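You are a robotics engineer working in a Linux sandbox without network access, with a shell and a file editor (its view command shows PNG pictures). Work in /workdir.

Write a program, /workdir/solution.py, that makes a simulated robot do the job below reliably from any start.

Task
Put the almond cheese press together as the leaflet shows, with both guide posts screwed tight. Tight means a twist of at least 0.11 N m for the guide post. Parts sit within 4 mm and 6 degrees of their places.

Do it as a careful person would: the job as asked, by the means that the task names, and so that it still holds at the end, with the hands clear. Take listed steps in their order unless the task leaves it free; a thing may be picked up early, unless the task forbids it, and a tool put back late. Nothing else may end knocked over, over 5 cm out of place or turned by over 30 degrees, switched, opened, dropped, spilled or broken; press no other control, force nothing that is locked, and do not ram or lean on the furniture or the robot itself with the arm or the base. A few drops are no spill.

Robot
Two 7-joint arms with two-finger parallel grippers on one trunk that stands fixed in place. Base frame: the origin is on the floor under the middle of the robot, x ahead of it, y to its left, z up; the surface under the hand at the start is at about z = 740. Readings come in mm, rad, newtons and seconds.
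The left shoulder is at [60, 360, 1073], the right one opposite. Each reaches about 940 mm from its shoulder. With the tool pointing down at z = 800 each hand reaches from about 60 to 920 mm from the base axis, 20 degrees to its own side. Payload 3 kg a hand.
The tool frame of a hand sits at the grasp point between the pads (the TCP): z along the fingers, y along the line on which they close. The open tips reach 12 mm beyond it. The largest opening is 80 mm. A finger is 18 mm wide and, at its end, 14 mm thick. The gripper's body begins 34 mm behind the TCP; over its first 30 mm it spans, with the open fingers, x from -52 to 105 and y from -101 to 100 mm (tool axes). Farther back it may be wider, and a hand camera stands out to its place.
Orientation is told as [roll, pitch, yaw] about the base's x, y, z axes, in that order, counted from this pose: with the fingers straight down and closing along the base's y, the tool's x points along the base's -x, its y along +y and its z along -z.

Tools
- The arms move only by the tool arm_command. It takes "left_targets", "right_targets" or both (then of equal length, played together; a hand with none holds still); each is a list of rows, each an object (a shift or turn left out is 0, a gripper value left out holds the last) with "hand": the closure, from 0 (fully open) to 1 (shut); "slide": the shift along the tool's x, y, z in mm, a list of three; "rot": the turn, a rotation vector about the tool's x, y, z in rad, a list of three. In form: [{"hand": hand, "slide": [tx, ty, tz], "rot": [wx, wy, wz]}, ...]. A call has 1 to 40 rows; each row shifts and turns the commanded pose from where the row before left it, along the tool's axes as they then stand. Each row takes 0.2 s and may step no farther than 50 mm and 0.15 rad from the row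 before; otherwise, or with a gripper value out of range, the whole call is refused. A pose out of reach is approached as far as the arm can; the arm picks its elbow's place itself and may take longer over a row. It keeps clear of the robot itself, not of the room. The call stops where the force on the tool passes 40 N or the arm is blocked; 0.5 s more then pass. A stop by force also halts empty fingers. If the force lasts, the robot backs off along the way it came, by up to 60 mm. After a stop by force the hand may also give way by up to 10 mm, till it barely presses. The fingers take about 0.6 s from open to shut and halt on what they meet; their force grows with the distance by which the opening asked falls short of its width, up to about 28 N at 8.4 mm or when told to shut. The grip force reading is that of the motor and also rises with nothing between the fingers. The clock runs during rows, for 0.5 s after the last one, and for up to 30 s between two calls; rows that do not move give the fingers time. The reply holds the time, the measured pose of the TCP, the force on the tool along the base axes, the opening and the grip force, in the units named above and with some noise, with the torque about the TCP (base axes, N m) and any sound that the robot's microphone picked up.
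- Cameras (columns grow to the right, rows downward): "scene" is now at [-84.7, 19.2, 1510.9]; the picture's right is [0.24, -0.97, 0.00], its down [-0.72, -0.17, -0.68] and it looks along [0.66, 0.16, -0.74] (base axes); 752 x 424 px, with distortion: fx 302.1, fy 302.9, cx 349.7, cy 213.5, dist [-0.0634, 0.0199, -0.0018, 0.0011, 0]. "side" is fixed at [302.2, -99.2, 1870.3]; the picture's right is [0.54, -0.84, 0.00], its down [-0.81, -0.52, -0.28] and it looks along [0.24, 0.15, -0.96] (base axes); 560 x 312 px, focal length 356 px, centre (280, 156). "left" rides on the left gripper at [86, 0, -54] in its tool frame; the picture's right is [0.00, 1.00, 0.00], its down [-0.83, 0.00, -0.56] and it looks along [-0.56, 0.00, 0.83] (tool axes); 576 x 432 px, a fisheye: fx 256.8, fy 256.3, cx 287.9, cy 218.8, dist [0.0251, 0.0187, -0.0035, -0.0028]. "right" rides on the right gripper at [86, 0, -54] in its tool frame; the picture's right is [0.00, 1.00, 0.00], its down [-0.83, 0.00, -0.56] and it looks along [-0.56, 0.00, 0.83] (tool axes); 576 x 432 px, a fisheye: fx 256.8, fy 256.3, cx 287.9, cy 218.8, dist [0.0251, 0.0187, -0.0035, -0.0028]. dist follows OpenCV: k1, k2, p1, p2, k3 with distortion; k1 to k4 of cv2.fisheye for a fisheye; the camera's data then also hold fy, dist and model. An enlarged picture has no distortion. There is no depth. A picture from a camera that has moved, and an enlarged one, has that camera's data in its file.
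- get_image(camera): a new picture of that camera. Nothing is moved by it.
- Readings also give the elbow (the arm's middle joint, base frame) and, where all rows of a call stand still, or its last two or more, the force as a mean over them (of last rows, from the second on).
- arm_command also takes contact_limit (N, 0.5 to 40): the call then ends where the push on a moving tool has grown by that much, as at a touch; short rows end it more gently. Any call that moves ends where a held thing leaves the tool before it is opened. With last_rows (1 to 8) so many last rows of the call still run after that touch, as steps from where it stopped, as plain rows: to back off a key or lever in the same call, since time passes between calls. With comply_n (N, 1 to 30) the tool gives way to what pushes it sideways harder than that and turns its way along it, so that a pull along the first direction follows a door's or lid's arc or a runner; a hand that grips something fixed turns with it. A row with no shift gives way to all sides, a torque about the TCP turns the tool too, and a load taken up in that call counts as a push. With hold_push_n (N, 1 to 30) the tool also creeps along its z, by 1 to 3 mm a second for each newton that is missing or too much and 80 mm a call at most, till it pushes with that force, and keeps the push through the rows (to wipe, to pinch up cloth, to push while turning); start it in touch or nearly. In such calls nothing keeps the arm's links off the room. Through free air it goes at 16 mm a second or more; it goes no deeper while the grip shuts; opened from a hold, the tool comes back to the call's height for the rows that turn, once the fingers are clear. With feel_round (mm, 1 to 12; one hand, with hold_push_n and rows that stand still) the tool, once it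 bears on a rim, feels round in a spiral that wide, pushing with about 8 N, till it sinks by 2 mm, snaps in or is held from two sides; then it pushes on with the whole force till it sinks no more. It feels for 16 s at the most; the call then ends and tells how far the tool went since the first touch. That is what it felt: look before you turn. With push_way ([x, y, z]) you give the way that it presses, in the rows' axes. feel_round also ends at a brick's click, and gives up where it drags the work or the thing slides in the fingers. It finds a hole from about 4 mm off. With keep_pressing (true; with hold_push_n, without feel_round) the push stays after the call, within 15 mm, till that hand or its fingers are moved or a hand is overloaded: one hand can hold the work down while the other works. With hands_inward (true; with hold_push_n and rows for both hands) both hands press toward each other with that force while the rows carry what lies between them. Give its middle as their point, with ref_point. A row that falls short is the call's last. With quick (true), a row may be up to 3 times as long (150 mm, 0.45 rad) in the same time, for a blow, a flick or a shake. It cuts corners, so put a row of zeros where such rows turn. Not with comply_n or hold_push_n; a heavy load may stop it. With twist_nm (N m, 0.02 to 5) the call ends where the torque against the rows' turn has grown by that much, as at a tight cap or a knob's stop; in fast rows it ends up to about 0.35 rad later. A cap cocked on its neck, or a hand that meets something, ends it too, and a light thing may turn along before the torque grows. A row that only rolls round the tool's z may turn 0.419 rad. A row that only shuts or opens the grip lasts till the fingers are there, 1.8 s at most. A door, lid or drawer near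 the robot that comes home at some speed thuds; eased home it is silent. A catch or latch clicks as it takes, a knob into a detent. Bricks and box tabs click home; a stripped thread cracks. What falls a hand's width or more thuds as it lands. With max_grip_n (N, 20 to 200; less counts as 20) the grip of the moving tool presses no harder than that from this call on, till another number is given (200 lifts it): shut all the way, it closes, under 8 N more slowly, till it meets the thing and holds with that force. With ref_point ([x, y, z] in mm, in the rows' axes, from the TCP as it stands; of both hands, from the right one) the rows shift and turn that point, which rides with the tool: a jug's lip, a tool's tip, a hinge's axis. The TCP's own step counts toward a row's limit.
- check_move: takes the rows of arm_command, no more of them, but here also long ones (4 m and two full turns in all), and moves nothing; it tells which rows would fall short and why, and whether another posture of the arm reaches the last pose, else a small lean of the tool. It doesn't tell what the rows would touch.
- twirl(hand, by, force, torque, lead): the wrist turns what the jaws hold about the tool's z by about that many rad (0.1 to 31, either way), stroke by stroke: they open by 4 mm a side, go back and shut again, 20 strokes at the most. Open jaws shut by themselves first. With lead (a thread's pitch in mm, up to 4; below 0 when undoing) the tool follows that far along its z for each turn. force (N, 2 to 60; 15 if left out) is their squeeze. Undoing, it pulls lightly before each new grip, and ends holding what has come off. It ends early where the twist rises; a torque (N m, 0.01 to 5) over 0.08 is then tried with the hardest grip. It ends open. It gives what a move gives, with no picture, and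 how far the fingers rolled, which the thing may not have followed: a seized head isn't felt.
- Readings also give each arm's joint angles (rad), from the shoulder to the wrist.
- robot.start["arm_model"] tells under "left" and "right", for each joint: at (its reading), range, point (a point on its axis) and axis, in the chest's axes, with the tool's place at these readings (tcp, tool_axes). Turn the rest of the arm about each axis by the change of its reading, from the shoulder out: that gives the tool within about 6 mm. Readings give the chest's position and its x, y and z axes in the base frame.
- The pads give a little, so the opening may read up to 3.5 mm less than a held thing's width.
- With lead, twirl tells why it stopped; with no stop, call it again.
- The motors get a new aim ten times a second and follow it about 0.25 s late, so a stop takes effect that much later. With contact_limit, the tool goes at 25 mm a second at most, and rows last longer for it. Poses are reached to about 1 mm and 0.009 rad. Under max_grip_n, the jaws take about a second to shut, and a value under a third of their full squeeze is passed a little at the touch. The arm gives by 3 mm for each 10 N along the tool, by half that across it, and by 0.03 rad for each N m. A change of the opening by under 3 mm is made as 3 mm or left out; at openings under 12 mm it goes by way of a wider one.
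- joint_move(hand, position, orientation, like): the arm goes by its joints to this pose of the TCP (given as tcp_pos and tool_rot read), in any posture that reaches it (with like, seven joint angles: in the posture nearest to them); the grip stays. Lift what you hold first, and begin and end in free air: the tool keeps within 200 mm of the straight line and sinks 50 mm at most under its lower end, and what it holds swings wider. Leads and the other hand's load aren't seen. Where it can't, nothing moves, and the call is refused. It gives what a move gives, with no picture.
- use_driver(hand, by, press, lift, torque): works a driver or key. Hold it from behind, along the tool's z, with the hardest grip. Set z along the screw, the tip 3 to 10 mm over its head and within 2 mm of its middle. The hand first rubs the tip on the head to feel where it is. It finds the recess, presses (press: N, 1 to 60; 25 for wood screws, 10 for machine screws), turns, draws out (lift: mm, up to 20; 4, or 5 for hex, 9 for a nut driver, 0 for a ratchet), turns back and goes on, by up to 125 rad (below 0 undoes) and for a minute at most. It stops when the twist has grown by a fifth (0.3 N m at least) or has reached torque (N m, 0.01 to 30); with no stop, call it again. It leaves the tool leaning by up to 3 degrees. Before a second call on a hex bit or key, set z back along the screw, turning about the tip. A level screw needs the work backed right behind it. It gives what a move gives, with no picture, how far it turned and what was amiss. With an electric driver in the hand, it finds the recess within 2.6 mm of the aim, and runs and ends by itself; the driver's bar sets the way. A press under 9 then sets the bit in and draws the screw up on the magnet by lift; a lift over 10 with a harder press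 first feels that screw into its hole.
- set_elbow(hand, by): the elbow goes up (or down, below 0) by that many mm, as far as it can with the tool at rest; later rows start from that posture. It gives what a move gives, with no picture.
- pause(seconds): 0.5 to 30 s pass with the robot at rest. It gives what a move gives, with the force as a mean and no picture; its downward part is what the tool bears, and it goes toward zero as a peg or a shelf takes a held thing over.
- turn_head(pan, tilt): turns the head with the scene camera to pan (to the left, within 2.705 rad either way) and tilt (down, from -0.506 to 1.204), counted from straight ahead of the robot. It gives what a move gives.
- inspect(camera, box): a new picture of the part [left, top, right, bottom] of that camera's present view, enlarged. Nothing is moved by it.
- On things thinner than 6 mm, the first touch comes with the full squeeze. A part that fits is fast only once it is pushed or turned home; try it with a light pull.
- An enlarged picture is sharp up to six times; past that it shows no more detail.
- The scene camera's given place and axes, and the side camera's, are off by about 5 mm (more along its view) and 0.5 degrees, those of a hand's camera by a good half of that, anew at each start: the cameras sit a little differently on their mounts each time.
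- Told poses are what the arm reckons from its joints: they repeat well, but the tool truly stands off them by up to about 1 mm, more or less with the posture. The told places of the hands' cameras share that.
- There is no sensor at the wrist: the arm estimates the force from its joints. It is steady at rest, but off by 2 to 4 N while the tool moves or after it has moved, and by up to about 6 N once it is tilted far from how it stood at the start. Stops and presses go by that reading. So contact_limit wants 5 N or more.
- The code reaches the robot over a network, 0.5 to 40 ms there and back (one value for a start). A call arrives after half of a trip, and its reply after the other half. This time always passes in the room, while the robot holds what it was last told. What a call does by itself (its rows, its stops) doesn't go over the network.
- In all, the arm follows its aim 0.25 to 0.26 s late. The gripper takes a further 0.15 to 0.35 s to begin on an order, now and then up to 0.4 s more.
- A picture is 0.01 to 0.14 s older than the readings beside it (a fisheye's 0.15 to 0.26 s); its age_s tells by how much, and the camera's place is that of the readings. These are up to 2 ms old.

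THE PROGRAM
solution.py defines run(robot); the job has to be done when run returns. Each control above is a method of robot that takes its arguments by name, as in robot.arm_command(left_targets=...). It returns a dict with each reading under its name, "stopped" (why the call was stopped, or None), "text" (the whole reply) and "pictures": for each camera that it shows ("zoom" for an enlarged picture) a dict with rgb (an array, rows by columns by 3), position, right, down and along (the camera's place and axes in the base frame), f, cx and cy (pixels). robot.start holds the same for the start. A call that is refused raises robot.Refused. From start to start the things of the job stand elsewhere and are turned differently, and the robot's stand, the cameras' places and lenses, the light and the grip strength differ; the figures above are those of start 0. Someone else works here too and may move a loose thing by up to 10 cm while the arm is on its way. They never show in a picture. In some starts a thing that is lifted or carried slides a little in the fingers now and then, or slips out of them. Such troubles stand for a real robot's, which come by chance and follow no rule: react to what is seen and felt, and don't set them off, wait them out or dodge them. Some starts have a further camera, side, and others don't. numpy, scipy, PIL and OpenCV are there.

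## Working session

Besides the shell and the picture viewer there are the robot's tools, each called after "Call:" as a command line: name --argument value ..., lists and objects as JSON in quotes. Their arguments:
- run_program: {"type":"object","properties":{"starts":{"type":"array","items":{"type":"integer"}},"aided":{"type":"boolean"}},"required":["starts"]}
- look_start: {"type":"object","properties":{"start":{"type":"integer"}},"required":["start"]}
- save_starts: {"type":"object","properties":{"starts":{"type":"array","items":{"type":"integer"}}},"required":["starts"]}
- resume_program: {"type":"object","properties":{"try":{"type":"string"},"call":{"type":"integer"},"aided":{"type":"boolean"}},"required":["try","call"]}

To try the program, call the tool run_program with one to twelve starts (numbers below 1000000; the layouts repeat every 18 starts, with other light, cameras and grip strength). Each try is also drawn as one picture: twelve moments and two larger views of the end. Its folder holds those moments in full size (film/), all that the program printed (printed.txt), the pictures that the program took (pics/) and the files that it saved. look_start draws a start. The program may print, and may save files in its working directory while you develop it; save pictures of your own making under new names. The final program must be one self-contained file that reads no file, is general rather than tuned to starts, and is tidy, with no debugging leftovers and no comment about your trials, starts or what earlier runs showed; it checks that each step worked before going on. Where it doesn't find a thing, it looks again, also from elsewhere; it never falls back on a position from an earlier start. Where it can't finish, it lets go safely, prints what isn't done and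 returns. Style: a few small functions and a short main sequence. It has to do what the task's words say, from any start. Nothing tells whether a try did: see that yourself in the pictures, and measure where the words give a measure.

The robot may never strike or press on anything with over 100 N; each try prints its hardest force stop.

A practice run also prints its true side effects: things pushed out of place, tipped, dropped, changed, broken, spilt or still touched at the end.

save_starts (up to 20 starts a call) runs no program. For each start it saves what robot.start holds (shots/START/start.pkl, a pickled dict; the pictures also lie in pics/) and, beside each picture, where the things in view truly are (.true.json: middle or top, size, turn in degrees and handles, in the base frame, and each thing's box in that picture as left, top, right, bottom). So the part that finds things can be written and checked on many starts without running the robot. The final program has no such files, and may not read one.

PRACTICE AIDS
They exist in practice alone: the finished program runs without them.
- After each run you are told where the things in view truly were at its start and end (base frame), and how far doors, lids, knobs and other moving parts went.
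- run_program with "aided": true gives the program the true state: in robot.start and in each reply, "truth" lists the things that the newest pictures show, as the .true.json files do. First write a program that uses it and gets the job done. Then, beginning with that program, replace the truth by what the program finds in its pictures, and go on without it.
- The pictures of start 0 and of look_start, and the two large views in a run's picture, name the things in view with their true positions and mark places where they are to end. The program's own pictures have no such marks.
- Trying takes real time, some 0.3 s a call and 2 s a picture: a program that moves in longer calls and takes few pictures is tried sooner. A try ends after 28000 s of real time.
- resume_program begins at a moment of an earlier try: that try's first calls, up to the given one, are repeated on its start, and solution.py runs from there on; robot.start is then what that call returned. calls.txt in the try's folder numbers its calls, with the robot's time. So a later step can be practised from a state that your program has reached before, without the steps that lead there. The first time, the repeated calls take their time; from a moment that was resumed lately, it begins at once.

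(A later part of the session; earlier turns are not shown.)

```bash
cd /workdir/dev; cat a_geom.py b_vision.py
```

```text
"""Assemble the almond cheese press: posts, tray, moulds, followers, board, weights, tie bar.

Every part is a model of upright prisms. The models are matched to the pictures to find,
grip, seat and check the parts, and they keep the hands clear of everything else.
Lengths are in mm, angles in rad, poses are 4x4 matrices in the robot's base frame.
"""
import copy
import itertools
from collections import namedtuple
from contextlib import suppress
from functools import lru_cache

import cv2
import numpy as np
from numpy.linalg import inv, norm
from scipy.ndimage import uniform_filter
from scipy.optimize import least_squares
from scipy.spatial import Delaunay, cKDTree
from scipy.spatial.transform import Rotation

TABLE = 740.0


class Trouble(Exception):
    """A step did not go as planned."""


# ---------------------------------------------------------------- geometry

def pose(x=0.0, y=0.0, z=0.0, yaw=0.0, pitch=0.0, roll=0.0):
    T = np.eye(4)
    T[:3, :3] = Rotation.from_euler("xyz", [roll, pitch, yaw]).as_matrix()
    T[:3, 3] = x, y, z
    return T


def twist(v):
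    """The pose made of a shift v[:3] and a rotation vector v[3:]."""
    T = np.eye(4)
    T[:3, :3] = Rotation.from_rotvec(v[3:]).as_matrix()
    T[:3, 3] = v[:3]
    return T


def about(frame, v):
    """The move that a twist makes when it is counted in the frame."""
    return frame @ twist(v) @ inv(frame)


def carry(T, points):
    return points @ T[:3, :3].T + T[:3, 3]


def heading(T):
    return np.arctan2(T[1, 0], T[0, 0])


def lean(T):
    return np.arccos(np.clip(T[2, 2], -1, 1))


def lifted(T, height):
    return pose(z=height) @ T


def wrap(angle):
    return (angle + np.pi) % (2 * np.pi) - np.pi


Prism = namedtuple("Prism", "length width low high corner x y", defaults=(6.0, 0.0, 0.0))


def rod(diameter, low, high, x=0.0):
    return Prism(diameter, diameter, low, high, diameter / 2, x)


def pair(diameter, low, high, x):
    return [rod(diameter, low, high, x), rod(diameter, low, high, -x)]


SOLIDS = {
    "base": [Prism(244, 112, 0, 26), Prism(170, 97.4, 26, 30.6), *pair(8, 26, 37.5, 100), *pair(6, 30, 39, 100)],
    "post": [rod(20, 0, 149.5), rod(17, 140, 151), rod(12, 151, 167), rod(8, 160, 169)],
    "tray": [Prism(153, 78.6, 0, 24, 7.2)],
    "mould": [rod(58, 0, 55)],
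    "follower": [rod(49, 1.5, 10.5), rod(46, 5, 12), rod(24, 12, 74), rod(22, 70, 75)],
    "board": [Prism(240, 52, 0, 16), *pair(10, 16, 40.5, 48), *pair(7, 30, 42, 48)],
    "weight": [rod(54, 0, 31)],
    "bar": [Prism(232, 30, 0, 16)],
    "stand": [Prism(120, 60, 0, 14)],
    "leaflet": [Prism(420, 303, -4, 0, 0.5, 0, 151.5)],
}
# Cavities and, where they have no height, mere lines on the surface.
HOLES = {
    "base": [Prism(155.5, 81.5, 26, 30.6, 0.5)],
    "post": [rod(20, 10, 10)],
    "tray": [Prism(148, 73.6, 3, 24, 4.5), *pair(60, 4.5, 4.5, 38), *pair(63, 9, 9, 38)],
    "mould": [rod(53, 4, 55), rod(50, 52, 52)],
    "board": pair(22, 0, 16, 100),
    "weight": [rod(14.5, 0, 31), rod(11.2, 29, 29)],
    "bar": pair(13, 0, 16, 100),
}


class Thing:
    def __init__(self, kind, T, solids=None):
        self.kind, self.T = kind, T
        self.solids, self.holes = solids or SOLIDS[kind], HOLES.get(kind, [])

    def at(self, T):
        return Thing(self.kind, T, self.solids)

    @property
    def xy(self):
        return self.T[:2, 3]

    @property
    def middle(self):
        return carry(self.T, np.array([0, 0, max(s.high for s in self.solids) / 2]))

    def distance(self, points):
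        """Signed distance of the points from the thing's surface."""
        p = carry(inv(self.T), points)
        best = np.full(len(p), np.inf)
        for s in self.solids:
            u = np.abs(p[:, 0] - s.x) - s.length / 2 + s.corner
            v = np.abs(p[:, 1] - s.y) - s.width / 2 + s.corner
            side = np.hypot(np.maximum(u, 0), np.maximum(v, 0)) + np.minimum(np.maximum(u, v), 0) - s.corner
            end = np.maximum(s.low - p[:, 2], p[:, 2] - s.high)
            best = np.minimum(best, np.hypot(np.maximum(side, 0), np.maximum(end, 0))
                              + np.minimum(np.maximum(side, end), 0))
        return best

    def hides(self, points, eye, margin):
        """Whether the thing, grown by margin, lies between each point and the eye."""
        p, e = carry(inv(self.T), points), carry(inv(self.T), eye)
        start, step = p @ FACES.T, (e - p) @ FACES.T + 1e-9

        def within(bounds):
            t = (bounds - start) / step
            return np.where(step < 0, t, 0).max(1).clip(0), np.where(step > 0, t, 1).min(1).clip(max=1)

        voids = [within(extent(s) + 0.4 + abs(margin * FACES[:, 2])) for s in self.holes if s.low < s.high]
        hidden = np.zeros(len(p), bool)
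        for enter, leave in (within(extent(s) + margin) for s in self.solids):
            hidden |= (enter < leave) & ~np.any([(a <= enter) & (b >= leave) for a, b in voids], axis=0)
        return hidden

    def bottom(self):
        """The height of the thing's lowest point."""
        return self.T[2, 3] - max(breadth(s, -self.T[2, :3]) for s in self.solids)

    def surface(self):
        return carry(self.T, np.vstack([skin(s) for s in self.solids]))

    def core(self):
        """Forty points spread through the thing, a little under its surface."""
        points = self.surface()
        points = points[np.linspace(0, len(points) - 1, 40).astype(int)]
        return points + 0.15 * (points.mean(0) - points)


FACES = np.array([[np.cos(a), np.sin(a), 0] for a in np.arange(32) * np.pi / 16] + [[0, 0, 1], [0, 0, -1]])


def breadth(s, way):
    """How far a prism reaches along a direction."""
    x, y, z = way
    return (x * s.x + y * s.y + max(z * s.low, z * s.high) + s.corner * np.hypot(x, y)
            + abs(x) * (s.length / 2 - s.corner) + abs(y) * (s.width / 2 - s.corner))


@lru_cache(None)
def extent(s):
    return np.array([breadth(s, way) for way in FACES])


@lru_cache(None)
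def outline(s, spacing=4.0):
    """Points round a prism's cross section, in order, with their outward normals."""
    points, normals = [], []
    half = np.array([s.length, s.width]) / 2 - s.corner
    arc = max(2, round(s.corner * np.pi / 2 / spacing), 0 if half.any() or spacing > 4 else 6)
    corners = half * [[1, 1], [-1, 1], [-1, -1], [1, -1], [1, 1]]
    for k, (a, b) in enumerate(zip(corners, corners[1:])):
        count = round(norm(b - a) / spacing / 1.5)
        angles = np.pi / 2 * (k + np.r_[(np.arange(arc) + 0.5) / arc, np.ones(count)])
        share = np.r_[np.zeros(arc), (np.arange(count) + 0.5) / max(count, 1)]
        normals.append(np.c_[np.cos(angles), np.sin(angles), 0 * angles])
        points.append(np.c_[a + share[:, None] * (b - a) + [s.x, s.y], 0 * share] + s.corner * normals[-1])
    return np.vstack(points), np.vstack(normals)


@lru_cache(None)
def skin(s):
    """Points about 12 mm apart on a prism's surface."""
    ring = outline(s, 9.0)[0]
    levels = np.linspace(s.low, s.high, 2 + int((s.high - s.low) / 14))
    across = [mid + np.linspace(-0.5, 0.5, 2 + int(size / 14))[1:-1] * size
              for mid, size in ((s.x, s.length), (s.y, s.width))]
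    caps = np.array(list(itertools.product(*across, (s.low, s.high)))).reshape(-1, 3)
    return np.vstack([ring + [0, 0, z] for z in levels] + [caps])


def edges(things, eye, others=()):
    """The points of the things' edges and silhouettes that the eye sees, with their directions."""
    points, ways = [], []
    for thing in things:
        e = carry(inv(thing.T), eye)
        p, w = [], []
        for s in thing.solids + thing.holes:
            ring, normals = outline(s)
            for z in (s.high,) if s in thing.holes else (s.low, s.high):
                p.append(ring + [0, 0, z])
                w.append(np.cross([0, 0, 1], normals))
        for s in thing.solids:
            ring, normals = outline(s)
            facing = ((e - ring) * normals).sum(1)
            levels = np.arange(s.low + 2, s.high - 1, 3.0)[:, None] * [0, 0, 1]
            for i in np.flatnonzero(facing * np.roll(facing, 1) < 0):
                share = facing[i] / (facing[i] - facing[i - 1])
                bulge = s.corner * (1 / norm((normals[i] + normals[i - 1]) / 2) - 1) * 4 * share * (1 - share)
                p.append(ring[i] + share * (ring[i - 1] - ring[i]) + bulge * normals[i] + levels)
                w.append(0 * levels + [0, 0, 1])
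        points.append(carry(thing.T, np.vstack(p)))
        ways.append(np.vstack(w) @ thing.T[:3, :3].T)
    points, ways = np.vstack(points), np.vstack(ways)
    for group, margin in ((things, -0.35), (others, 2.0)):
        for thing in group:
            seen = ~thing.hides(points, eye, margin)
            points, ways = points[seen], ways[seen]
    return points, ways


# ---------------------------------------------------------------- pictures

def camera_pose(pic):
    T = np.eye(4)
    T[:3, :3] = Rotation.from_matrix(np.array([pic["right"], pic["down"], pic["along"]]).T).as_matrix()
    T[:3, 3] = pic["position"]
    return T


def pixels(pic, camera, points):
    """Where points appear in a picture with the lens of pic, taken from the pose camera."""
    x, y, z = np.moveaxis(carry(inv(camera), points), -1, 0)
    if pic.get("model") == "fisheye":
        radius = np.hypot(x, y) + 1e-9
        angle = np.arctan2(radius, z)
        scale = angle * np.polyval([*pic["dist"][::-1], 1], angle ** 2) / radius
    else:
        scale = 1 / np.maximum(z, 1.0)
        if "dist" in pic:
            scale = scale * np.polyval([*pic["dist"][1::-1], 1], (x * x + y * y) * scale ** 2)
    return np.stack([pic["f"] * x * scale + pic["cx"], pic.get("fy", pic["f"]) * y * scale + pic["cy"]], -1)


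def sample(image, uv):
    """Interpolated values of an image at a 2-D array of pixels, 0 outside it."""
    uv = uv.astype(np.float32)
    return np.concatenate([cv2.remap(image, part, None, cv2.INTER_LINEAR)
                           for part in np.array_split(uv, 1 + len(uv) // 30000)])


OPPONENT = np.array([[1 / 3, 1 / 3, 1 / 3], [2, -2, 0], [0.5, 0.5, -1]], np.float32)


class View:
    """A picture, the pose of its camera and the robot's own parts that may block it."""

    def __init__(self, pic, T, blockers=()):
        self.pic, self.T, self.blockers = pic, T, list(blockers)
        self.eye = self.T[:3, 3]
        logs = np.log(pic["rgb"].astype(np.float32) + 20)
        self.colour = cv2.GaussianBlur(logs @ OPPONENT.T, (0, 0), 1.0)
        gx, gy = (cv2.Sobel(self.colour, -1, *d, scale=1 / 8) for d in ((1, 0), (0, 1)))
        strength = np.sqrt((gx * gx + gy * gy).sum(2, keepdims=True))
        doubled = np.dstack([(gx * gx - gy * gy).sum(2), 2 * (gx * gy).sum(2)])
        self.orientation = doubled / (strength ** 2 + 0.035 ** 2)

    def pixels(self, points):
        return pixels(self.pic, self.T, points)

    def pixel_size(self, points):
        return norm(points - self.eye, axis=-1) / self.pic["f"]

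    def contains(self, uv):
        size = np.array(self.colour.shape[1::-1])
        lens = size[0] / 2 if self.pic.get("model") == "fisheye" else np.inf
        return ((uv > 3) & (uv < size - 4)).all(-1) & (norm(uv - size / 2, axis=-1) < lens)

    def edges(self, things, others=(), spacing=4.0):
        """Visible edge points so many pixels apart, their pixels and the edges' normals in the picture."""
        points, ways = edges(things, self.eye, self.blockers + list(others))
        uv = self.pixels(points)
        along = self.pixels(points + 0.1 * ways) - uv
        normals = along[:, ::-1] * [1, -1] / (norm(along, axis=1, keepdims=True) + 1e-9)
        keep = np.flatnonzero(self.contains(uv))
        keep = keep[np.unique(uv[keep] // spacing @ [1, 1e6], return_index=True)[1]]
        return points[keep], uv[keep], normals[keep]

    def agreement(self, uv, normals, blur):
        """For each row of pixels: how well the picture's edges run the way the model's do."""
        field = cv2.GaussianBlur(self.orientation, (0, 0), max(blur, 0.3))
        x, y = normals.T
        return (sample(field, uv) * np.c_[x * x - y * y, 2 * x * y]).sum(2).mean(1)

    def match(self, things, others, radius):
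        """For each visible edge point: its normal, the nearest clear edge along it, and if there is one."""
        points, uv, normals = self.edges(things, others)
        if len(points) == 0:
            return points, normals, uv, np.zeros(0, bool)
        steps = np.linspace(-1, 1, 41)
        span = np.maximum(radius / self.pixel_size(points), 2.0)
        line = uv[:, None] + (span[:, None] * steps)[..., None] * normals[:, None]
        half = 0.8 * normals[:, None]
        change = norm(sample(self.colour, line + half) - sample(self.colour, line - half), axis=2)
        peaks = np.pad((change[:, 1:-1] >= change[:, :-2]) & (change[:, 1:-1] > change[:, 2:]), ((0, 0), (1, 1)))
        merit = change * peaks * np.exp(-steps ** 2)
        return points, normals, line[np.arange(len(uv)), merit.argmax(1)], merit.max(1) > 0.03


def shifted(things, move):
    return [t.at(move @ t.T) for t in things]


def search(views, things, frame, grid, others=(), step=1.5):
    """The move, among the twists of the grid about frame, that lays the things best on the pictures."""
    turns, scores = Rotation.from_rotvec(grid[:, 3:]).as_matrix(), -1e-9 * norm(grid, axis=1)
    for view in views:
        points, _, normals = view.edges(things, others)
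        if len(points) >= 10:
            keep = slice(None, None, 1 + len(points) * len(views) // 200)
            local, blur = carry(inv(frame), points[keep]), 0.5 * step / view.pixel_size(points).mean()
            for k in np.array_split(np.arange(len(grid)), 1 + len(grid) // 4000):
                moved = local @ turns[k].transpose(0, 2, 1) + grid[k, None, :3]
                scores[k] += view.agreement(view.pixels(carry(frame, moved)), normals[keep], blur)
    return about(frame, grid[scores.argmax()])


def grid_of(*axes):
    """All twists with each component within (limit, step), or 0 where the axis is given as 0."""
    ranges = [np.arange(-a[0], a[0] + 1e-6, a[1]) if a else [0.0] for a in axes]
    return np.array(list(itertools.product(*ranges)))


def refine(views, things, frame, sigma, others=(), radii=(2.5, 1.2, 0.7), mount=np.zeros(6), pivot=np.eye(4)):
    """Fit a rigid group of things to the pictures' edges.

    sigma and mount tell how far the group (about frame) and the camera (about pivot) may be off.
    Returns the group's move, the camera's correction and the share of the edges that were found.
    """
    scale, x = np.r_[sigma, mount], np.zeros(12)

    def unpack(x):
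        return about(frame, x[:6] * sigma), about(pivot, x[6:] * mount)

    for radius in radii:
        move, fix = unpack(x)
        found = [View.match(corrected(v, fix), shifted(things, move), others, radius) for v in views]
        back = inv(move)

        def gaps(x):
            move, fix = unpack(x)
            return np.concatenate([((pixels(v.pic, v.T @ fix, carry(move @ back, p)) - hit) * n).sum(1)
                                   * v.pixel_size(p) for v, (p, n, hit, _) in zip(views, found)])

        valid = np.concatenate([f[3] for f in found])
        if valid.sum() < 10:
            return np.eye(4), np.eye(4), 0.0
        start, gap = x, gaps(x)
        slope = np.array([(gaps(x + 1e-3 * e) - gap) * 1e3 if s else 0 * gap for e, s in zip(np.eye(12), scale)]).T
        for _ in range(5):
            error = gap + slope @ (x - start)
            weight = valid / (1 + (4 * error / radius) ** 2) * 600 * len(views) / len(gap)
            x = x - np.linalg.solve(slope.T @ (weight[:, None] * slope) + np.eye(12), slope.T @ (weight * error) + x)
    size = np.concatenate([v.pixel_size(f[0]) for v, f in zip(views, found)])
    return *unpack(x), float(np.mean(valid & (np.abs(gaps(x)) < np.maximum(0.4, 0.8 * size))))


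def corrected(view, fix):
    other = copy.copy(view)
    other.T = view.T @ fix
    other.eye = other.T[:3, 3]
    return other
```

```bash
cd /workdir/dev; cat c_find.py d_arm.py
```

```text
# ---------------------------------------------------------------- finding things

COUNT = {"base": 1, "leaflet": 1, "board": 1, "bar": 1, "stand": 1, "post": 2, "tray": 1,
         "mould": 2, "follower": 2, "weight": 2}
ROUND = ("post", "mould", "follower", "weight")
REVERSIBLE = ("weight", "bar")
# Bounds on (brightness, redness), both counted from the table's green.
WOOD, PALE = ((-0.7, 0.42), (1.5, 1.2)), ((-0.4, 0.11), (2.0, 0.42))
COLOURS = {"leaflet": PALE, "tray": PALE, "mould": PALE,
           "follower": ((-1.5, 0.38), (0.2, 1.2)), "weight": ((-2.0, 0.06), (-0.1, 0.42))}
AREA = np.array(list(itertools.product(np.arange(260, 1021, 5.0), np.arange(-500, 701, 5.0), [0.0])))


def tint(view):
    """Brightness and redness of each pixel, counted from the table's green."""
    uv = view.pixels(AREA[::13] + [0, 0, TABLE])
    seen = sample(view.colour, uv[view.contains(uv), None])[:, 0]
    seen = seen[seen[:, 0] > 3.6]
    green = np.median(seen[seen[:, 1] <= np.percentile(seen[:, 1], 50)], axis=0)
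    return (view.colour - green)[..., :2]


def colouring(view, kind):
    low, high = COLOURS.get(kind, WOOD)
    colour = tint(view)
    return ((colour > low) & (colour < high)).all(2)


def silhouettes(view, things):
    mask = np.zeros(view.colour.shape[:2], np.uint8)
    for thing in things:
        for s in thing.solids:
            uv = view.pixels(carry(thing.T, skin(s))).clip(-3000, 3000)
            cv2.fillConvexPoly(mask, cv2.convexHull(np.int32(uv.round())), 1)
    return mask


def guesses(view, model, known):
    """Rough poses in which a model may lie about, from its colour and its edges: (score, pose)."""
    coloured = cv2.blur(np.float32(colouring(view, model.kind) & (silhouettes(view, known) == 0)), (5, 5))
    turns = range(-110, -69, 2) if model.kind == "leaflet" else [0] if model.kind in ROUND else range(0, 180, 4)
    for yaw in np.radians(turns):
        points, cells = carry(pose(yaw=yaw), model.core()), AREA
        for probes, share in ((points.mean(0, keepdims=True), 0.2), (points[::5], 0.4), (points, 0.55)):
            if len(cells):
                cells = cells[sample(coloured, view.pixels(cells[:, None] + probes)).mean(1) > share]
        patches = (cells[:, :2] // 70) @ [100, 1]
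        for patch in np.unique(patches):
            near = cells[patches == patch]
            middle = near.mean(0)
            rim, _, normals = view.edges([model.at(pose(*middle, yaw) @ model.T)])
            if len(rim) > 20:
                keep = slice(None, None, 1 + len(rim) // 120)
                scores = view.agreement(view.pixels(rim[keep] + (near - middle)[:, None]), normals[keep],
                                        2.0 / view.pixel_size(middle + model.T[:3, 3]))
                yield scores.max(), pose(*near[scores.argmax()], yaw) @ model.T


def settle(view, things, others, reach=6.0, turn=0.05):
    """The level move that fits resting things to the picture."""
    frame = pose(*things[0].T[:3, 3])
    step = max(1.5, reach / 20)
    turning = len(things) > 1 or things[0].kind not in ROUND or lean(things[0].T) > 0.1
    grid = grid_of((reach, step), (reach, step), 0, 0, 0, turning and (turn, min(turn, step / 100)))
    rough = search([view], things, frame, grid, others, step)
    fine = refine([view], shifted(things, rough), rough @ frame, [3, 3, 1, 0, 0, 0.03 * turning],
                  others, (1.5 * step, 1.2, 0.7))[0]
    return lifted(fine @ rough, -fine[2, 3])


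def in_sight(view, things, others):
    """The share of the things' edges that nothing else hides."""
    return len(view.edges(things, others, 0.01)[0]) / max(1, len(edges(things, view.eye)[0]))


def likeness(view, things, others):
    """How well the picture shows the things, from about 0 (not at all) to 1."""
    _, uv, normals = view.edges(things, others)
    share = in_sight(view, things, others)
    return view.agreement(uv[None], normals, 0.7)[0] * share ** 0.3 if share > 0.2 else 0.0


def follow(view, things, others, reach, turn=0.05):
    """The move to where the picture shows the resting things, or None if it doesn't show them."""
    move = settle(view, things, others, reach, turn)
    return move if likeness(view, shifted(things, move), others) > 0.35 else None


def overlap(a, b):
    return a.distance(b.core()).min() < -3 or b.distance(a.core()).min() < -3


def confirm(candidates, known):
    """Those of the candidates (view, thing) that the pictures bear out, fitted, the best first."""
    fits, found = [], []
    for view, thing in candidates:
        thing = thing.at(settle(view, [thing], known) @ thing.T)
        fits.append((likeness(view, [thing], known), thing))
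    for score, thing in sorted(fits, key=lambda fit: -fit[0]):
        if score > 0.42 and not any(overlap(thing, other) for other in known + found):
            found.append(thing)
    return found


def detect(views, kind, known):
    """The things of a kind that stand on the table and are not among the known ones."""
    rest = pose(z=TABLE + 2, roll=np.radians(60)) if kind == "leaflet" else pose(z=TABLE)
    candidates = []
    for view in views:
        best = []
        for _, T in sorted(guesses(view, Thing(kind, rest), known), key=lambda guess: -guess[0]):
            if len(best) < 5 and all(norm((T - other)[:2] * [150, 0, 150, 1]) > 14 for other in best):
                best.append(T)
        candidates += [(view, Thing(kind, T)) for T in best]
    return confirm(candidates, known)


def attitudes(kind):
    """The ways in which a fallen part may be turned: (roll, pitch, yaw) in degrees."""
    yaws = np.arange(0, 360, 5)
    if kind in ROUND:
        return np.array(list(itertools.product([0], np.arange(0, 181, 7.5), yaws)))
    return np.array(list(itertools.product(np.arange(0, 181, 22.5), np.arange(-45, 46, 7.5), yaws)))


def sketches(views, kind, place, known):
    """Rough poses, of all sorts, in which a part would fill the unexplained patches of its colour."""
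    cells = np.stack(np.mgrid[-240:241:5, -240:241:5, -20:241:5], -1) + np.r_[place, TABLE]
    filled = np.zeros(cells.shape[:3], np.float32)
    for view in views:
        coloured = colouring(view, kind)
        evidence = np.where(silhouettes(view, known), 0.3 * coloured, 2.0 * coloured - 1)
        filled += sample(np.float32(evidence), view.pixels(cells.reshape(-1, cells.shape[2], 3))).reshape(filled.shape)
    filled[cells[..., 2] <= TABLE] = -len(views)
    starts = np.argsort(uniform_filter(filled, 3), axis=None)[-1000:]
    core = Thing(kind, np.eye(4)).core()
    middle, strides, best = core.mean(0), np.array(filled.strides) // filled.itemsize, {}
    for angles in attitudes(kind):
        T = pose(0, 0, 0, *np.radians(angles[::-1])) @ pose(*-middle)
        scores = filled.take(starts[:, None] + np.int32(np.round(carry(T, core) / 5)) @ strides, mode="wrap").mean(1)
        score = scores.max() + 0.1 * (angles[:2] % 90 == 0).all()
        sort = tuple(np.round(2 * T[:3, 2]))
        if sort not in best or score > best[sort][0]:
            best[sort] = score, pose(*cells.reshape(-1, 3)[starts[scores.argmax()]]) @ T
    return [Thing(kind, T) for _, T in sorted(best.values(), key=lambda fit: -fit[0])[:40]]


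def polish(views, thing, others, step):
    """A thing fitted to the pictures in all six degrees of freedom, from some steps off."""
    squares = ((thing.core() - thing.middle) @ thing.T[:3, :3]) ** 2
    unit = np.r_[1, 1, 1, 1 / np.sqrt(squares.sum(1, keepdims=True) - squares).mean(0)]
    scatter = np.random.default_rng(0).normal(size=(1500, 6)) * unit
    for size in (step, step / 2):
        frame = pose(*thing.middle - thing.T[:3, 3]) @ thing.T
        thing = thing.at(search(views, [thing], frame, size * scatter, others, size) @ thing.T)
    return thing.at(refine(views, [thing], frame, 2 * step * unit, others, (step, step / 2))[0] @ thing.T)


def evidence(views, thing, others):
    """How much speaks for a pose: how well its edges show, how many they are, and that it rests on something."""
    gap = thing.bottom() - TABLE
    rests = -10 < gap and min([gap] + [other.distance(thing.surface()).min() for other in others]) < 12
    shown = sum(likeness(view, [thing], others) * len(view.edges([thing], others)[0]) ** 0.5 for view in views)
    return shown if rests else shown / 2


def upended(thing):
    height = thing.solids[0].high if thing.kind == "board" else max(s.high for s in thing.solids)
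    return thing.at(thing.T @ pose(z=height, roll=np.pi))


def righted(thing):
    """The thing with its frame as upright as its symmetry allows, and level or on the table if it nearly is."""
    T = thing.T
    if thing.kind in REVERSIBLE and T[2, 2] < 0:
        T = upended(thing).T
    if thing.kind in ROUND:
        T = pose(*T[:3, 3], np.arctan2(T[1, 2], T[0, 2]), lean(T))
    if lean(T) < 0.06:
        T = pose(*T[:3, 3], heading(T))
    gap = thing.at(T).bottom() - TABLE
    return thing.at(lifted(T, -gap) if gap < 3 else T)


def locate(views, kind, place, known, clues):
    """The part that lies near a place in whatever pose, even on other things, or None."""
    known = [t for t in known if t.distance(np.r_[place, TABLE][None]) < 350]
    things = sketches(views, kind, place, known) + clues
    for step, keep in ((5, 7), (3, 2), (1.5, 1)):
        things = sorted((polish(views, t, known, step) for t in things), key=lambda t: -evidence(views, t, known))
        things = things[:keep] + [upended(t) for t in things[:keep]]
    return righted(things[0]) if np.mean([likeness(view, things[:1], known) for view in views]) > 0.35 else None


def chart(views, known):
    """The cells of bare table, and points that fill whatever else stands on it."""
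    cells = AREA[(AREA[:, :2] % 10 == 0).all(1)] + [0, 0, TABLE]
    columns = cells[:, None] + np.arange(0, 131, 10)[:, None] * [0, 0, 1]
    bare, odd = np.zeros(len(cells), bool), np.zeros(columns.shape[:2], bool)
    for view in views:
        colour, uv = tint(view), view.pixels(columns)
        green = cv2.medianBlur(np.uint8((np.abs(colour[..., 1]) < 0.11) & (colour[..., 0] < 0.6)), 5)
        explained = cv2.dilate(silhouettes(view, known), np.ones((11, 11)))
        bare |= sample(np.float32(green), uv)[:, 0] > 0.5
        odd |= sample(np.float32((green | explained) == 0), uv) > 0.5
    top = Delaunay(cells[bare, :2])
    inside = np.all([top.find_simplex(cells[:, :2] + d) >= 0 for d in ((20, 0), (-20, 0), (0, -20))], axis=0)
    return cells[bare], columns[np.logical_and.accumulate(odd, axis=1) & inside[:, None]]


# ---------------------------------------------------------------- one arm

# A hand pose has z up and the camera toward -x when the fingers point down; FLIP gives the tool frame.
FLIP = np.diag([-1.0, 1.0, -1.0, 1.0])
PALM = [Prism(48, 204, 34, 145), Prism(24, 34, 47, 85, 1.0, 40)]
BODY = PALM + [Prism(34, 24, 52, 87, 1.0, -89), Prism(50, 10, 70, 100, 1.0, -50), rod(92, 100, 260)]


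def fingers(opening):
    return [Prism(18, thick, low, high, 1.0, 0.0, side * (opening + thick) / 2)
            for side in (-1, 1) for thick, low, high in ((14, -12, 9), (20, 9, 16), (27, 16, 34))]


class Arm:
    def __init__(self, robot, side):
        self.robot, self.side, self.sign = robot, side, 1 if side == "left" else -1
        self.shoulder = np.array([60, 360 * self.sign, 1073])
        self.home = pose(330, 710 * self.sign, 1100, 0.6 * self.sign)
        self.load = self.hold = self.way = self.posture = None
        self.target, self.failures = self.home, []
        self.read(robot.start)
        self.lens = robot.start["pictures"][side]
        self.mount = inv(self.T) @ camera_pose(self.lens)

    def read(self, reply):
        self.T = pose(*reply[self.side + "_tcp_pos"], *reply[self.side + "_tool_rot"][::-1])
        self.opening, self.force = reply[self.side + "_grip_width"], norm(reply[self.side + "_contact_force"])
        self.joints = reply[self.side + "_joint angles"]
        if self.load:
            self.load.T = self.T @ self.hold
        return reply

    def call(self, control, **arguments):
        """Use one of the robot's controls; returns why it was stopped, or None."""
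        try:
            return self.read(getattr(self.robot, control)(**arguments))["stopped"]
        except self.robot.Refused as refusal:
            raise Trouble(f"the {self.side} arm refused: {refusal}") from None

    def command(self, rows, **options):
        for k in range(0, len(rows), 40):
            stopped = self.call("arm_command", **{self.side + "_targets": rows[k:k + 40]}, **options)
            if stopped:
                return stopped
        return None

    def wrist(self, T):
        """Where the wrist lies, in the hand's axes, with the hand at T."""
        toward = carry(inv(T), self.shoulder)[:2]
        return np.r_[88 * toward / norm(toward), 207]

    def roll(self, T):
        """How far the last joint is from the middle of its range, with the hand at T."""
        x, y, _ = self.wrist(T)
        return wrap(np.arctan2(y, -x) + self.sign * np.pi / 4)

    def stretch(self, T):
        return norm(carry(T, self.wrist(T)) - self.shoulder)

    def bend(self, T):
        """How far the hand at T is bent from the forearm with the elbow up: (sideways, inward)."""
        x, y, z = carry(T, self.wrist(T)) - self.shoulder
        span = norm([x, y, z])
        dip = np.arccos(min(1, (span ** 2 + 47600) / (786 * span))) + 0.21 - np.arcsin(z / span)
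        return T[:3, 2] @ pose(yaw=np.arctan2(y, x), pitch=dip)[:3, 1:3]

    def strain(self, T):
        """About how many mm the pose T lies outside the arm's easy reach."""
        stretch, (sideways, inward) = self.stretch(T), self.bend(T)
        return max(0, 280 - T[0, 3], 290 - stretch, stretch - 706, 100 * (abs(self.roll(T)) - 2.6),
                   100 * ((0.12 if abs(sideways) > 0.1 else -0.3) - inward))

    def reaches(self, T):
        return self.strain(T) == 0

    def path(self, start, goal, step, turn=0.13):
        """Poses along the straight line, turning the way that keeps the last joint in its range."""
        ends = []
        for T in (start, goal):
            roll, pitch, yaw = Rotation.from_matrix(T[:3, :3]).as_euler("xyz")
            x, y, _ = T[:3, 3] - self.shoulder
            expected = np.arctan2(y, x) - self.sign * np.pi / 4 + self.roll(T)
            ends.append(np.r_[T[:3, 3], expected + wrap(yaw - expected), pitch, roll])
        change = ends[1] - ends[0]
        count = int(max(norm(change[:3]) / step, norm(change[3:]) / turn)) + 1
        return [pose(*p) for p in np.linspace(*ends, count + 1)]

    def go(self, goal, step, **options):
        """One straight move; rows count in tenths of a mm and a degree, so each makes up for the last."""
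        rows, aim = [], self.T @ FLIP
        for T in self.path(self.T, goal, step)[1:]:
            change = inv(aim) @ T @ FLIP
            slide = change[:3, 3].round(1)
            turn = np.radians(Rotation.from_matrix(change[:3, :3]).as_rotvec(degrees=True).round(1))
            rows.append({"slide": slide.tolist(), "rot": turn.tolist()})
            aim = aim @ twist(np.r_[slide, turn])
        return self.command(rows, **options)

    def move(self, goal, within=3.0):
        """Move through free air till the hand is that near to the goal."""
        for _ in range(4):
            off = inv(goal) @ self.T
            if norm(off[:3, 3]) + 100 * Rotation.from_matrix(off[:3, :3]).magnitude() < within:
                return
            stopped = self.go(goal, 35.0)
            if stopped or self.force > 18:
                raise Trouble(f"the {self.side} hand was stopped: {stopped or 'something is in the way'}")
        if norm(goal[:3, 3] - self.T[:3, 3]) > 3:
            raise Trouble(f"the {self.side} hand fell short")

    def unwind(self):
        """At home: return to the first posture there, as the shoulder's joints drift with every round trip."""
        self.posture = self.posture or self.joints
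        if abs(self.joints[0] - self.posture[0]) > 0.2:
            self.call("joint_move", hand=self.side, position=self.home[:3, 3].tolist(),
                      orientation=[0.0, 0.0, float(heading(self.home))], like=self.posture)

    def lower(self, goal):
        """Go down gently to the goal or to a touch."""
        self.go(goal, 3.0, contact_limit=7)

    def press(self, **options):
        """Bear straight down for a moment or, with feel_round, while circling till the load sinks in."""
        self.command([{}] * 10, hold_push_n=11, push_way=(-(self.T @ FLIP)[2, :3]).tolist(), **options)

    def aim(self, T):
        """The pose that brings the load's foot to T with the hand turned as it now is."""
        return pose(*(T - self.T @ self.hold)[:3, 3]) @ self.T

    def holds(self):
        """Whether the fingers are as far apart as the grasp is wide."""
        return self.opening > 1.2 and abs(self.opening - self.way.grasp.width) < 4.5

    def grip(self, opening):
        self.command([{"hand": float(np.clip(1 - opening / 80, 0, 1))}])

    def look(self, things=(), margin=16):
        """A picture from the hand's camera, enlarged on the things if there are any."""
        self.command([{}])
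        if things:
            uv = pixels(self.lens, self.T @ self.mount, np.vstack([t.surface() for t in things]))
            box = np.r_[uv.min(0) - margin, uv.max(0) + margin].clip([90, 10, 110, 30], [466, 390, 486, 410])
            pic = self.robot.inspect(camera=self.side, box=[int(b) for b in box])["pictures"]["zoom"]
        else:
            pic = self.robot.get_image(camera=self.side)["pictures"][self.side]
        return View(pic, self.T @ self.mount, [Thing("hand", self.T @ pose(z=5), PALM),
                                               Thing("hand", self.T, fingers(self.opening + 5))])
```

```bash
cd /workdir/dev; cat e_cell.py f_plan.py
```

```text
# ---------------------------------------------------------------- the work place

class Cell:
    """The robot and what it knows of the table."""

    def __init__(self, robot):
        self.robot = robot
        self.arms = [Arm(robot, "left"), Arm(robot, "right")]
        self.press, self.loose, self.clues = [], [], []
        self.bare = self.clutter = np.zeros((0, 3))
        self.correction, self.surveyed = np.eye(4), False

    def others(self, *things):
        return [t for t in self.press + self.loose if t not in things]

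    def obstacles(self, *without):
        return np.vstack([self.clutter] + [t.surface() for t in self.others(*without)])

    def lose(self, part, *poses):
        """Forget where a part is, and keep as clues where it was and may be."""
        (self.loose if part in self.loose else self.press).remove(part)
        self.clues += [part.at(T) for T in (part.T, *poses)]


def clearance(thing, points):
    """How far a thing is from the points and from the table."""
    near = points[norm(points[:, :2] - thing.xy, axis=1) < 280]
    return thing.distance(near).min(initial=thing.bottom() - TABLE)


def body(arm, T):
    return Thing("hand", T, BODY + [Prism(130, 130, 140, 280, 65.0, *arm.wrist(T)[:2])])


def routes(arm, goal):
    """Ways up, across and down to the goal, the lowest first: direct, by a detour, or turning with a level hand."""
    for height in np.arange(min(arm.T[2, 3], goal[2, 3]), 1151, 15):
        first, last = (lifted(T, max(0, height - T[2, 3])) for T in (arm.T, goal))
        detours = [[]]
        if arm.load:
            x, y = (goal - arm.T)[:2, 3]
            middle = np.array_split(arm.path(first, last, 25.0), 2)[1][0]
            detours += [[pose(*bow * np.array([-y, x]) / (norm([x, y]) + 1)) @ middle] for bow in (-130, 130)]
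            detours += [[pose(-170) @ last], [pose(-170) @ first]]
        if max(lean(first), lean(last)) > 0.1:
            detours.append([pose(520, 150 * arm.sign, T[2, 3], heading(T)) for T in (first, last)])
        for detour in detours:
            yield [first, *detour, last]


def best_route(arm, goal, points):
    """The first clear route within easy reach, or else the clear one that strains the arm least."""
    def clear(T):
        moving = [body(arm, T), Thing("hand", T, fingers(arm.opening))]
        if arm.load:
            moving.append(arm.load.at(T @ arm.hold))
        return all(clearance(thing, points) > 20 for thing in moving)

    strained = []
    for stops in routes(arm, goal):
        poses = [T for a, b in zip(stops, stops[1:]) for T in arm.path(a, b, 25.0, 0.2)]
        strain = max(map(arm.strain, poses))
        if strain > 0:
            strained.append((strain, stops, poses))
        elif all(map(clear, poses)):
            return stops
    for _, stops, poses in sorted(strained, key=lambda route: route[0]):
        if all(map(clear, poses)):
            return stops
    raise Trouble(f"the {arm.side} hand has no free way")


def travel(cell, arm, goal):
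    """Go to the goal no higher than the hand and its load need to stay clear, the other arm aside."""
    for other in cell.arms:
        if other is not arm and goal is not arm.home:
            park(cell, other)
    arm.target = goal
    for T in (*best_route(arm, goal, cell.obstacles(arm.load)), goal):
        arm.move(T)


def park(cell, arm):
    if norm(arm.T[:3, 3] - arm.home[:3, 3]) > 20:
        travel(cell, arm, arm.home)
        arm.unwind()


def scene_views(cell):
    """With the arms aside: the head's whole picture and two enlarged halves of the table."""
    for arm in cell.arms:
        park(cell, arm)
    whole = cell.robot.get_image(camera="scene")["pictures"]["scene"]
    pics = [whole]
    for span in ((-470, 180), (0, 640)):
        uv = pixels(whole, camera_pose(whole), np.array([[x, y, z] for x, z in ((300, 740), (980, 840)) for y in span]))
        box = np.r_[uv.min(0), uv.max(0)].clip(0, whole["rgb"].shape[1::-1] * 2)
        pics.append(cell.robot.inspect(camera="scene", box=[int(b) for b in box])["pictures"]["zoom"])
    return [View(pic, camera_pose(pic) @ cell.correction) for pic in pics]


def look_round(cell, arm, thing):
    """Pictures of a thing from several sides and heights, as far as the hand reaches."""
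    x, y = thing.xy - arm.shoulder[:2]
    shifts, views = sorted(itertools.product(range(-240, 151, 30), range(-90, 91, 30)), key=norm), []
    for turn, height in ((0, 1080), (-1.5, 990), (-0.7, 1040), (0, 990), (0.7, 1040), (1.5, 990)):
        for shift in shifts:
            T = pose(*thing.xy, height, np.arctan2(y, x)) @ pose(*shift, yaw=turn) @ pose(-150)
            if arm.reaches(T):
                travel(cell, arm, T)
                views.append(arm.look([thing]))
                break
    if not views:
        raise Trouble(f"the {arm.side} camera cannot get near")
    return views


def align_pads(arm):
    """Shift a hand's camera so that it shows the finger pads where they are."""
    arm.grip(80)
    view = arm.look()
    view.blockers = []
    pads = [Thing("pads", arm.T, [Prism(19.1, 8.4, -10, 4, 0.3, 0.0, side * (arm.opening / 2 + 5.1)) for side in (-1, 1)])]
    rough = search([view], pads, arm.T, grid_of((12, 1.5), (12, 1.5), (12, 1.5), 0, 0, 0))
    fine, _, quality = refine([view], shifted(pads, rough), arm.T, [2, 2, 2, 0, 0, 0], [], (1.5, 1.0, 0.7))
    if quality < 0.5:
        raise Trouble(f"the {arm.side} camera does not show the finger pads")
    arm.mount = inv(fine @ rough @ arm.T) @ view.T


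def align(views, base, sigma, mount, pivot=np.eye(4)):
    """Fit the base and a camera's mount together: first to where each view alone shows it, then to the edges."""
    points = base.core()
    seen = [view.pixels(carry(settle(view, [base], [], 40, 0.06), points)) for view in views]

    def gaps(x):
        moved, fix = carry(about(base.T, x[:6] * sigma), points), about(pivot, x[6:] * mount)
        return np.r_[x, np.ravel([pixels(v.pic, v.T @ fix, moved) - uv for v, uv in zip(views, seen)]) / 10]

    x = least_squares(gaps, np.zeros(12), loss="soft_l1", f_scale=0.5).x
    base.T, rough = base.T @ twist(x[:6] * sigma), about(pivot, x[6:] * mount)
    views = [corrected(v, rough) for v in views]
    move, fix, quality = refine(views, [base], base.T, sigma, [], (3, 2, 1.2, 0.7), mount, pivot)
    if quality < 0.5:
        raise Trouble("the pictures of the base do not agree")
    base.T = move @ base.T
    return rough @ fix


def find_base(cell, views):
    """Find the base in the head's pictures, or else from above with a hand."""
    found = detect(views, "base", [])
    for arm in cell.arms:
        if not found:
            travel(cell, arm, pose(520, 150 * arm.sign, 1100))
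            found = detect([arm.look()], "base", [])
    if not found:
        raise Trouble("the base is not to be seen")
    return found[0]


def calibrate(cell):
    """Find the base, and from it how the three cameras truly sit."""
    for arm in cell.arms:
        arm.move(lifted(arm.T, max(0, 1080 - arm.T[2, 3])))
        arm.move(arm.home)
        arm.unwind()
        align_pads(arm)
    cell.robot.turn_head(pan=0.12, tilt=0.82)
    _, *halves = scene_views(cell)
    base = find_base(cell, halves)
    for arm in cell.arms[::-1]:
        views = look_round(cell, arm, base.at(base.T @ np.diag([1.3, 1.6, 1, 1])))
        arm.mount = arm.mount @ align(views, base, [30, 30, 0, 0, 0, 0.05], [0] * 3 + [0.007] * 3, inv(arm.mount))
    view = max(halves, key=lambda v: in_sight(v, [base], []))
    cell.correction = cell.correction @ align([view], base, [0] * 6, [5, 5, 10] + [0.01] * 3)
    cell.press = [base]


def move_press(cell, move):
    for thing in cell.press:
        thing.T = move @ thing.T


def find_press(cell, views):
    """Follow the press, which may have been pushed aside."""
    view = max(views, key=lambda v: in_sight(v, cell.press, []))
    wide = settle(view, cell.press, [], 120, 0.6)
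    moves = [settle(view, shifted(cell.press, move), [], 9, 0.06) @ move for move in (np.eye(4), wide)]
    score, move = max(((likeness(view, shifted(cell.press, m), []), m) for m in moves), key=lambda fit: fit[0])
    if score < 0.3:
        raise Trouble("the press is not to be seen")
    move_press(cell, move)


def hunt(cell, kind):
    """Look from close by for a part that may lie in any way, first where it was last."""
    clues = [t for t in cell.clues if t.kind == kind]
    last = (clues + cell.press)[0].xy
    places = [np.array(p) for p in itertools.product((450, 750), (-280, -20, 240, 500))]
    for place in [last] + sorted(places, key=lambda p: norm(p - last)):
        arm = min(cell.arms, key=lambda a: norm(a.shoulder[:2] - place))
        views = look_round(cell, arm, Thing("area", pose(*place, TABLE), [rod(380, 0, 60)]))
        part = locate(views, kind, place, cell.others(), clues)
        if part:
            return part
    raise Trouble(f"a {kind} is nowhere to be seen")


def survey(cell):
    """Find the press and all loose things anew: with the head, and what that misses with the hands."""
    whole, *halves = scene_views(cell)
    find_press(cell, halves)
    known = list(cell.press)
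    for kind, count in COUNT.items():
        count -= sum(t.kind == kind for t in known)
        views = [whole] if kind == "leaflet" else halves
        hints = [t for t in cell.loose if t.kind == kind]
        if kind == "post":
            hints += [Thing(kind, t.T @ pose(x, 0, 14)) for t in known if t.kind == "stand" for x in (-32, 32)]
        found = confirm(itertools.product(views, hints), known)
        if len(found) < count:
            doubtful = any(t.kind == kind for t in cell.clues)
            (cell.clues if doubtful else found).extend(detect(views, kind, known + found))
        known += found[:count]
    cell.loose = known[len(cell.press):]
    cell.bare, cell.clutter = chart(halves, known)
    for kind in HOLDS:
        while sum(t.kind == kind for t in cell.others()) < COUNT[kind]:
            cell.loose.append(hunt(cell, kind))
            cell.bare, cell.clutter = chart(halves, cell.others())
    cell.clues, cell.surveyed = [], True


# ---------------------------------------------------------------- planning

HOVER = 60.0
SPARE = 14.0
ENVELOPE = Prism(222, 80, 26, 195, 20.0)
Grasp = namedtuple("Grasp", "T width cost fitting")
SHUT = Grasp(np.eye(4), -SPARE, 0, False)
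# Where the fingers may take a part: (x, y, z, yaw) in its frame, its width there, a cost,
# and how far the hand may lean when it fits the part that way (None: only to set it aside).
HOLDS = {
    "post": [((0, 0, 143, 0), 20, 0, 0.0)] + [((0, 0, z, 0), 20, 3, None) for z in (35, 85)],
    "tray": [((0, y, 22, 0), 2.5, 0, 0.3) for y in (-38.7, 38.7)],
    "mould": [((0, 0, 42, 0), 58, 0, 0.3), ((0, 0, 13, 0), 58, 3, None)],
    "follower": [((0, 0, 70, 0), 24, 0, 0.3), ((0, 0, 40, 0), 24, 3, None), ((0, 0, 6, 0), 49, 6, None)],
    "board": [((x, 0, 16, 0), 52, abs(x) / 30, 0.3) for x in (-24, -12, 0, 12, 24)]
    + [((48, 0, 33, yaw), 10, 1, None) for yaw in np.radians([-120, -105, -90, -75, -60, 60, 75, 90, 105, 120])],
    "weight": [((0, 0, 19, 0), 54, 0, 0.3)],
    "bar": [((0, 0, 16, 0), 30, 0, 0.3)] + [((x, 0, 16, 0), 30, abs(x) / 30, None) for x in (-60, -30, 30, 60)],
}
# The slant at which a tall part lies on its side.
LYING = {"post": np.pi / 2, "mould": np.pi / 2, "follower": 1.765}


@lru_cache(None)
def grasps(kind):
    """All grasps of a part, the best first; a tall one can be taken at any slant, and by the finger tips."""
    points = Thing(kind, np.eye(4)).surface()
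    slants, backs = (range(-20, 21), (0, 5, 10)) if kind in LYING else (range(-2, 6), (0, 3))
    options = [Grasp(pose(*place, pitch) @ pose(z=back), width, cost + 3 * abs(pitch) + back / 3,
                     most is not None and abs(pitch) <= most and not back)
               for place, width, cost, most in HOLDS[kind] for pitch in 0.15 * np.array(slants) for back in backs]
    return sorted((g for g in options if Thing("hand", g.T, BODY).distance(points).min() > 4), key=lambda g: g.cost)


def stance(arm, kind, T, grasp, points):
    """The best way to hold a part at T by the grasp: (cost, the part's pose turned to suit)."""
    best = np.inf, None
    for yaw in np.radians(np.arange(0, 360, 15 if kind in ROUND else 180)):
        hand = T @ pose(yaw=yaw) @ grasp.T
        cost = (2 * lean(hand) + 20 * max(0, lean(hand) - 0.85)
                + 0.1 * arm.roll(hand) ** 2 + max(0, arm.stretch(hand) - 680) / 25)
        if cost < best[0] and lean(hand) < 1.0 and arm.reaches(hand) and arm.reaches(lifted(hand, HOVER)):
            tips = Thing("hand", hand, fingers(min(80, grasp.width + SPARE)))
            room, tip_room = clearance(body(arm, hand), points), clearance(tips, points)
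            cost += max(0, 25 - room) / 8 + max(0, 12 - tip_room) / 8 + max(0, 4.5 - tip_room)
            cost += 3 * sum(norm((hand - failed)[:2] @ [0, 30, 0, 1]) < 10 for failed in arm.failures) ** 2
            if cost < best[0] and room > 5 and tip_room > 2:
                best = cost, T @ pose(yaw=yaw)
    return best


Plan = namedtuple("Plan", "cost arm grasp start end")


def plan(cell, part, start, ends, into_press, later=False):
    """The best way for one hand to carry a part from start to one of the ends (cost, pose), or None.

    With later, the part is to be taken when the press has grown to its full height.
    """
    points, best = cell.obstacles(part), Plan(np.inf, None, None, None, None)
    crowd = np.vstack([points, carry(cell.press[0].T, skin(ENVELOPE))]) if later else points
    for grasp, arm in itertools.product(grasps(part.kind), cell.arms):
        if grasp.cost > best.cost or into_press and not grasp.fitting:
            continue
        taking, first = stance(arm, part.kind, start, grasp, crowd)
        for extra, end in ends:
            if grasp.cost + taking + extra < best.cost:
                putting, last = stance(arm, part.kind, end, grasp, points)
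                if grasp.cost + taking + extra + putting < best.cost:
                    best = Plan(grasp.cost + taking + extra + putting, arm, grasp, first, last)
    return best if best.arm else None


def free_spots(cell, part, slant=0.0):
    """Places on the bare table, between the arms, where the part could stand or lie: (cost, pose)."""
    taken, bare = cKDTree(cell.obstacles(part)[:, :2]), cKDTree(cell.bare[:, :2])
    yaws = (60, 135, 225, 300) if slant else (0,) if part.kind in ROUND else range(0, 180, 30)
    spots = []
    for x, y, yaw in itertools.product(range(350, 651, 25), range(-200, 351, 25), np.radians(yaws)):
        thing = part.at(pose(x, y, 0, yaw, slant))
        foot = thing.surface()[:, :2]
        room = taken.query(foot)[0].min()
        if room > 25 and np.mean(bare.query(foot)[0] < 10) > 0.5 and foot[:, 0].min() > 310:
            cost = max(0, 70 - room) / 15 + norm([x - 500, y - 50]) / 300 + abs(np.cos(yaw)) / 3
            spots.append((cost, lifted(thing.T, TABLE - thing.bottom())))
    best = []
    for cost, T in sorted(spots, key=lambda spot: spot[0]):
        if len(best) < 16 and all(norm((T - other)[:2] * [60, 0, 60, 1]) > 70 for _, other in best):
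            best.append((cost, T))
    return best


def interim_moves(cell, part, slot):
    """What may be moved, and to which spots, so that a part can be fitted after that.

    First the part to where it stands ready, else to where it can be stood up, else one of its neighbours.
    """
    ready = [(cost + way.cost, T) for cost, T in free_spots(cell, part)
             if (way := plan(cell, part, T, [(0, slot)], True, later=True))]
    yield part, ready
    if part.kind in LYING:
        yield part, [(cost + way.cost, T) for cost, T in free_spots(cell, part, LYING[part.kind])
                     if (way := plan(cell, part, T, ready[:3], False))]
    gaps = {t: t.distance(part.surface()).min() for t in cell.loose if t is not part and t.kind in HOLDS}
    for other in sorted((t for t in gaps if gaps[t] < 110), key=gaps.get):
        yield other, [spot for spot in free_spots(cell, other) if part.distance(other.at(spot[1]).core()).min() > 130]
```

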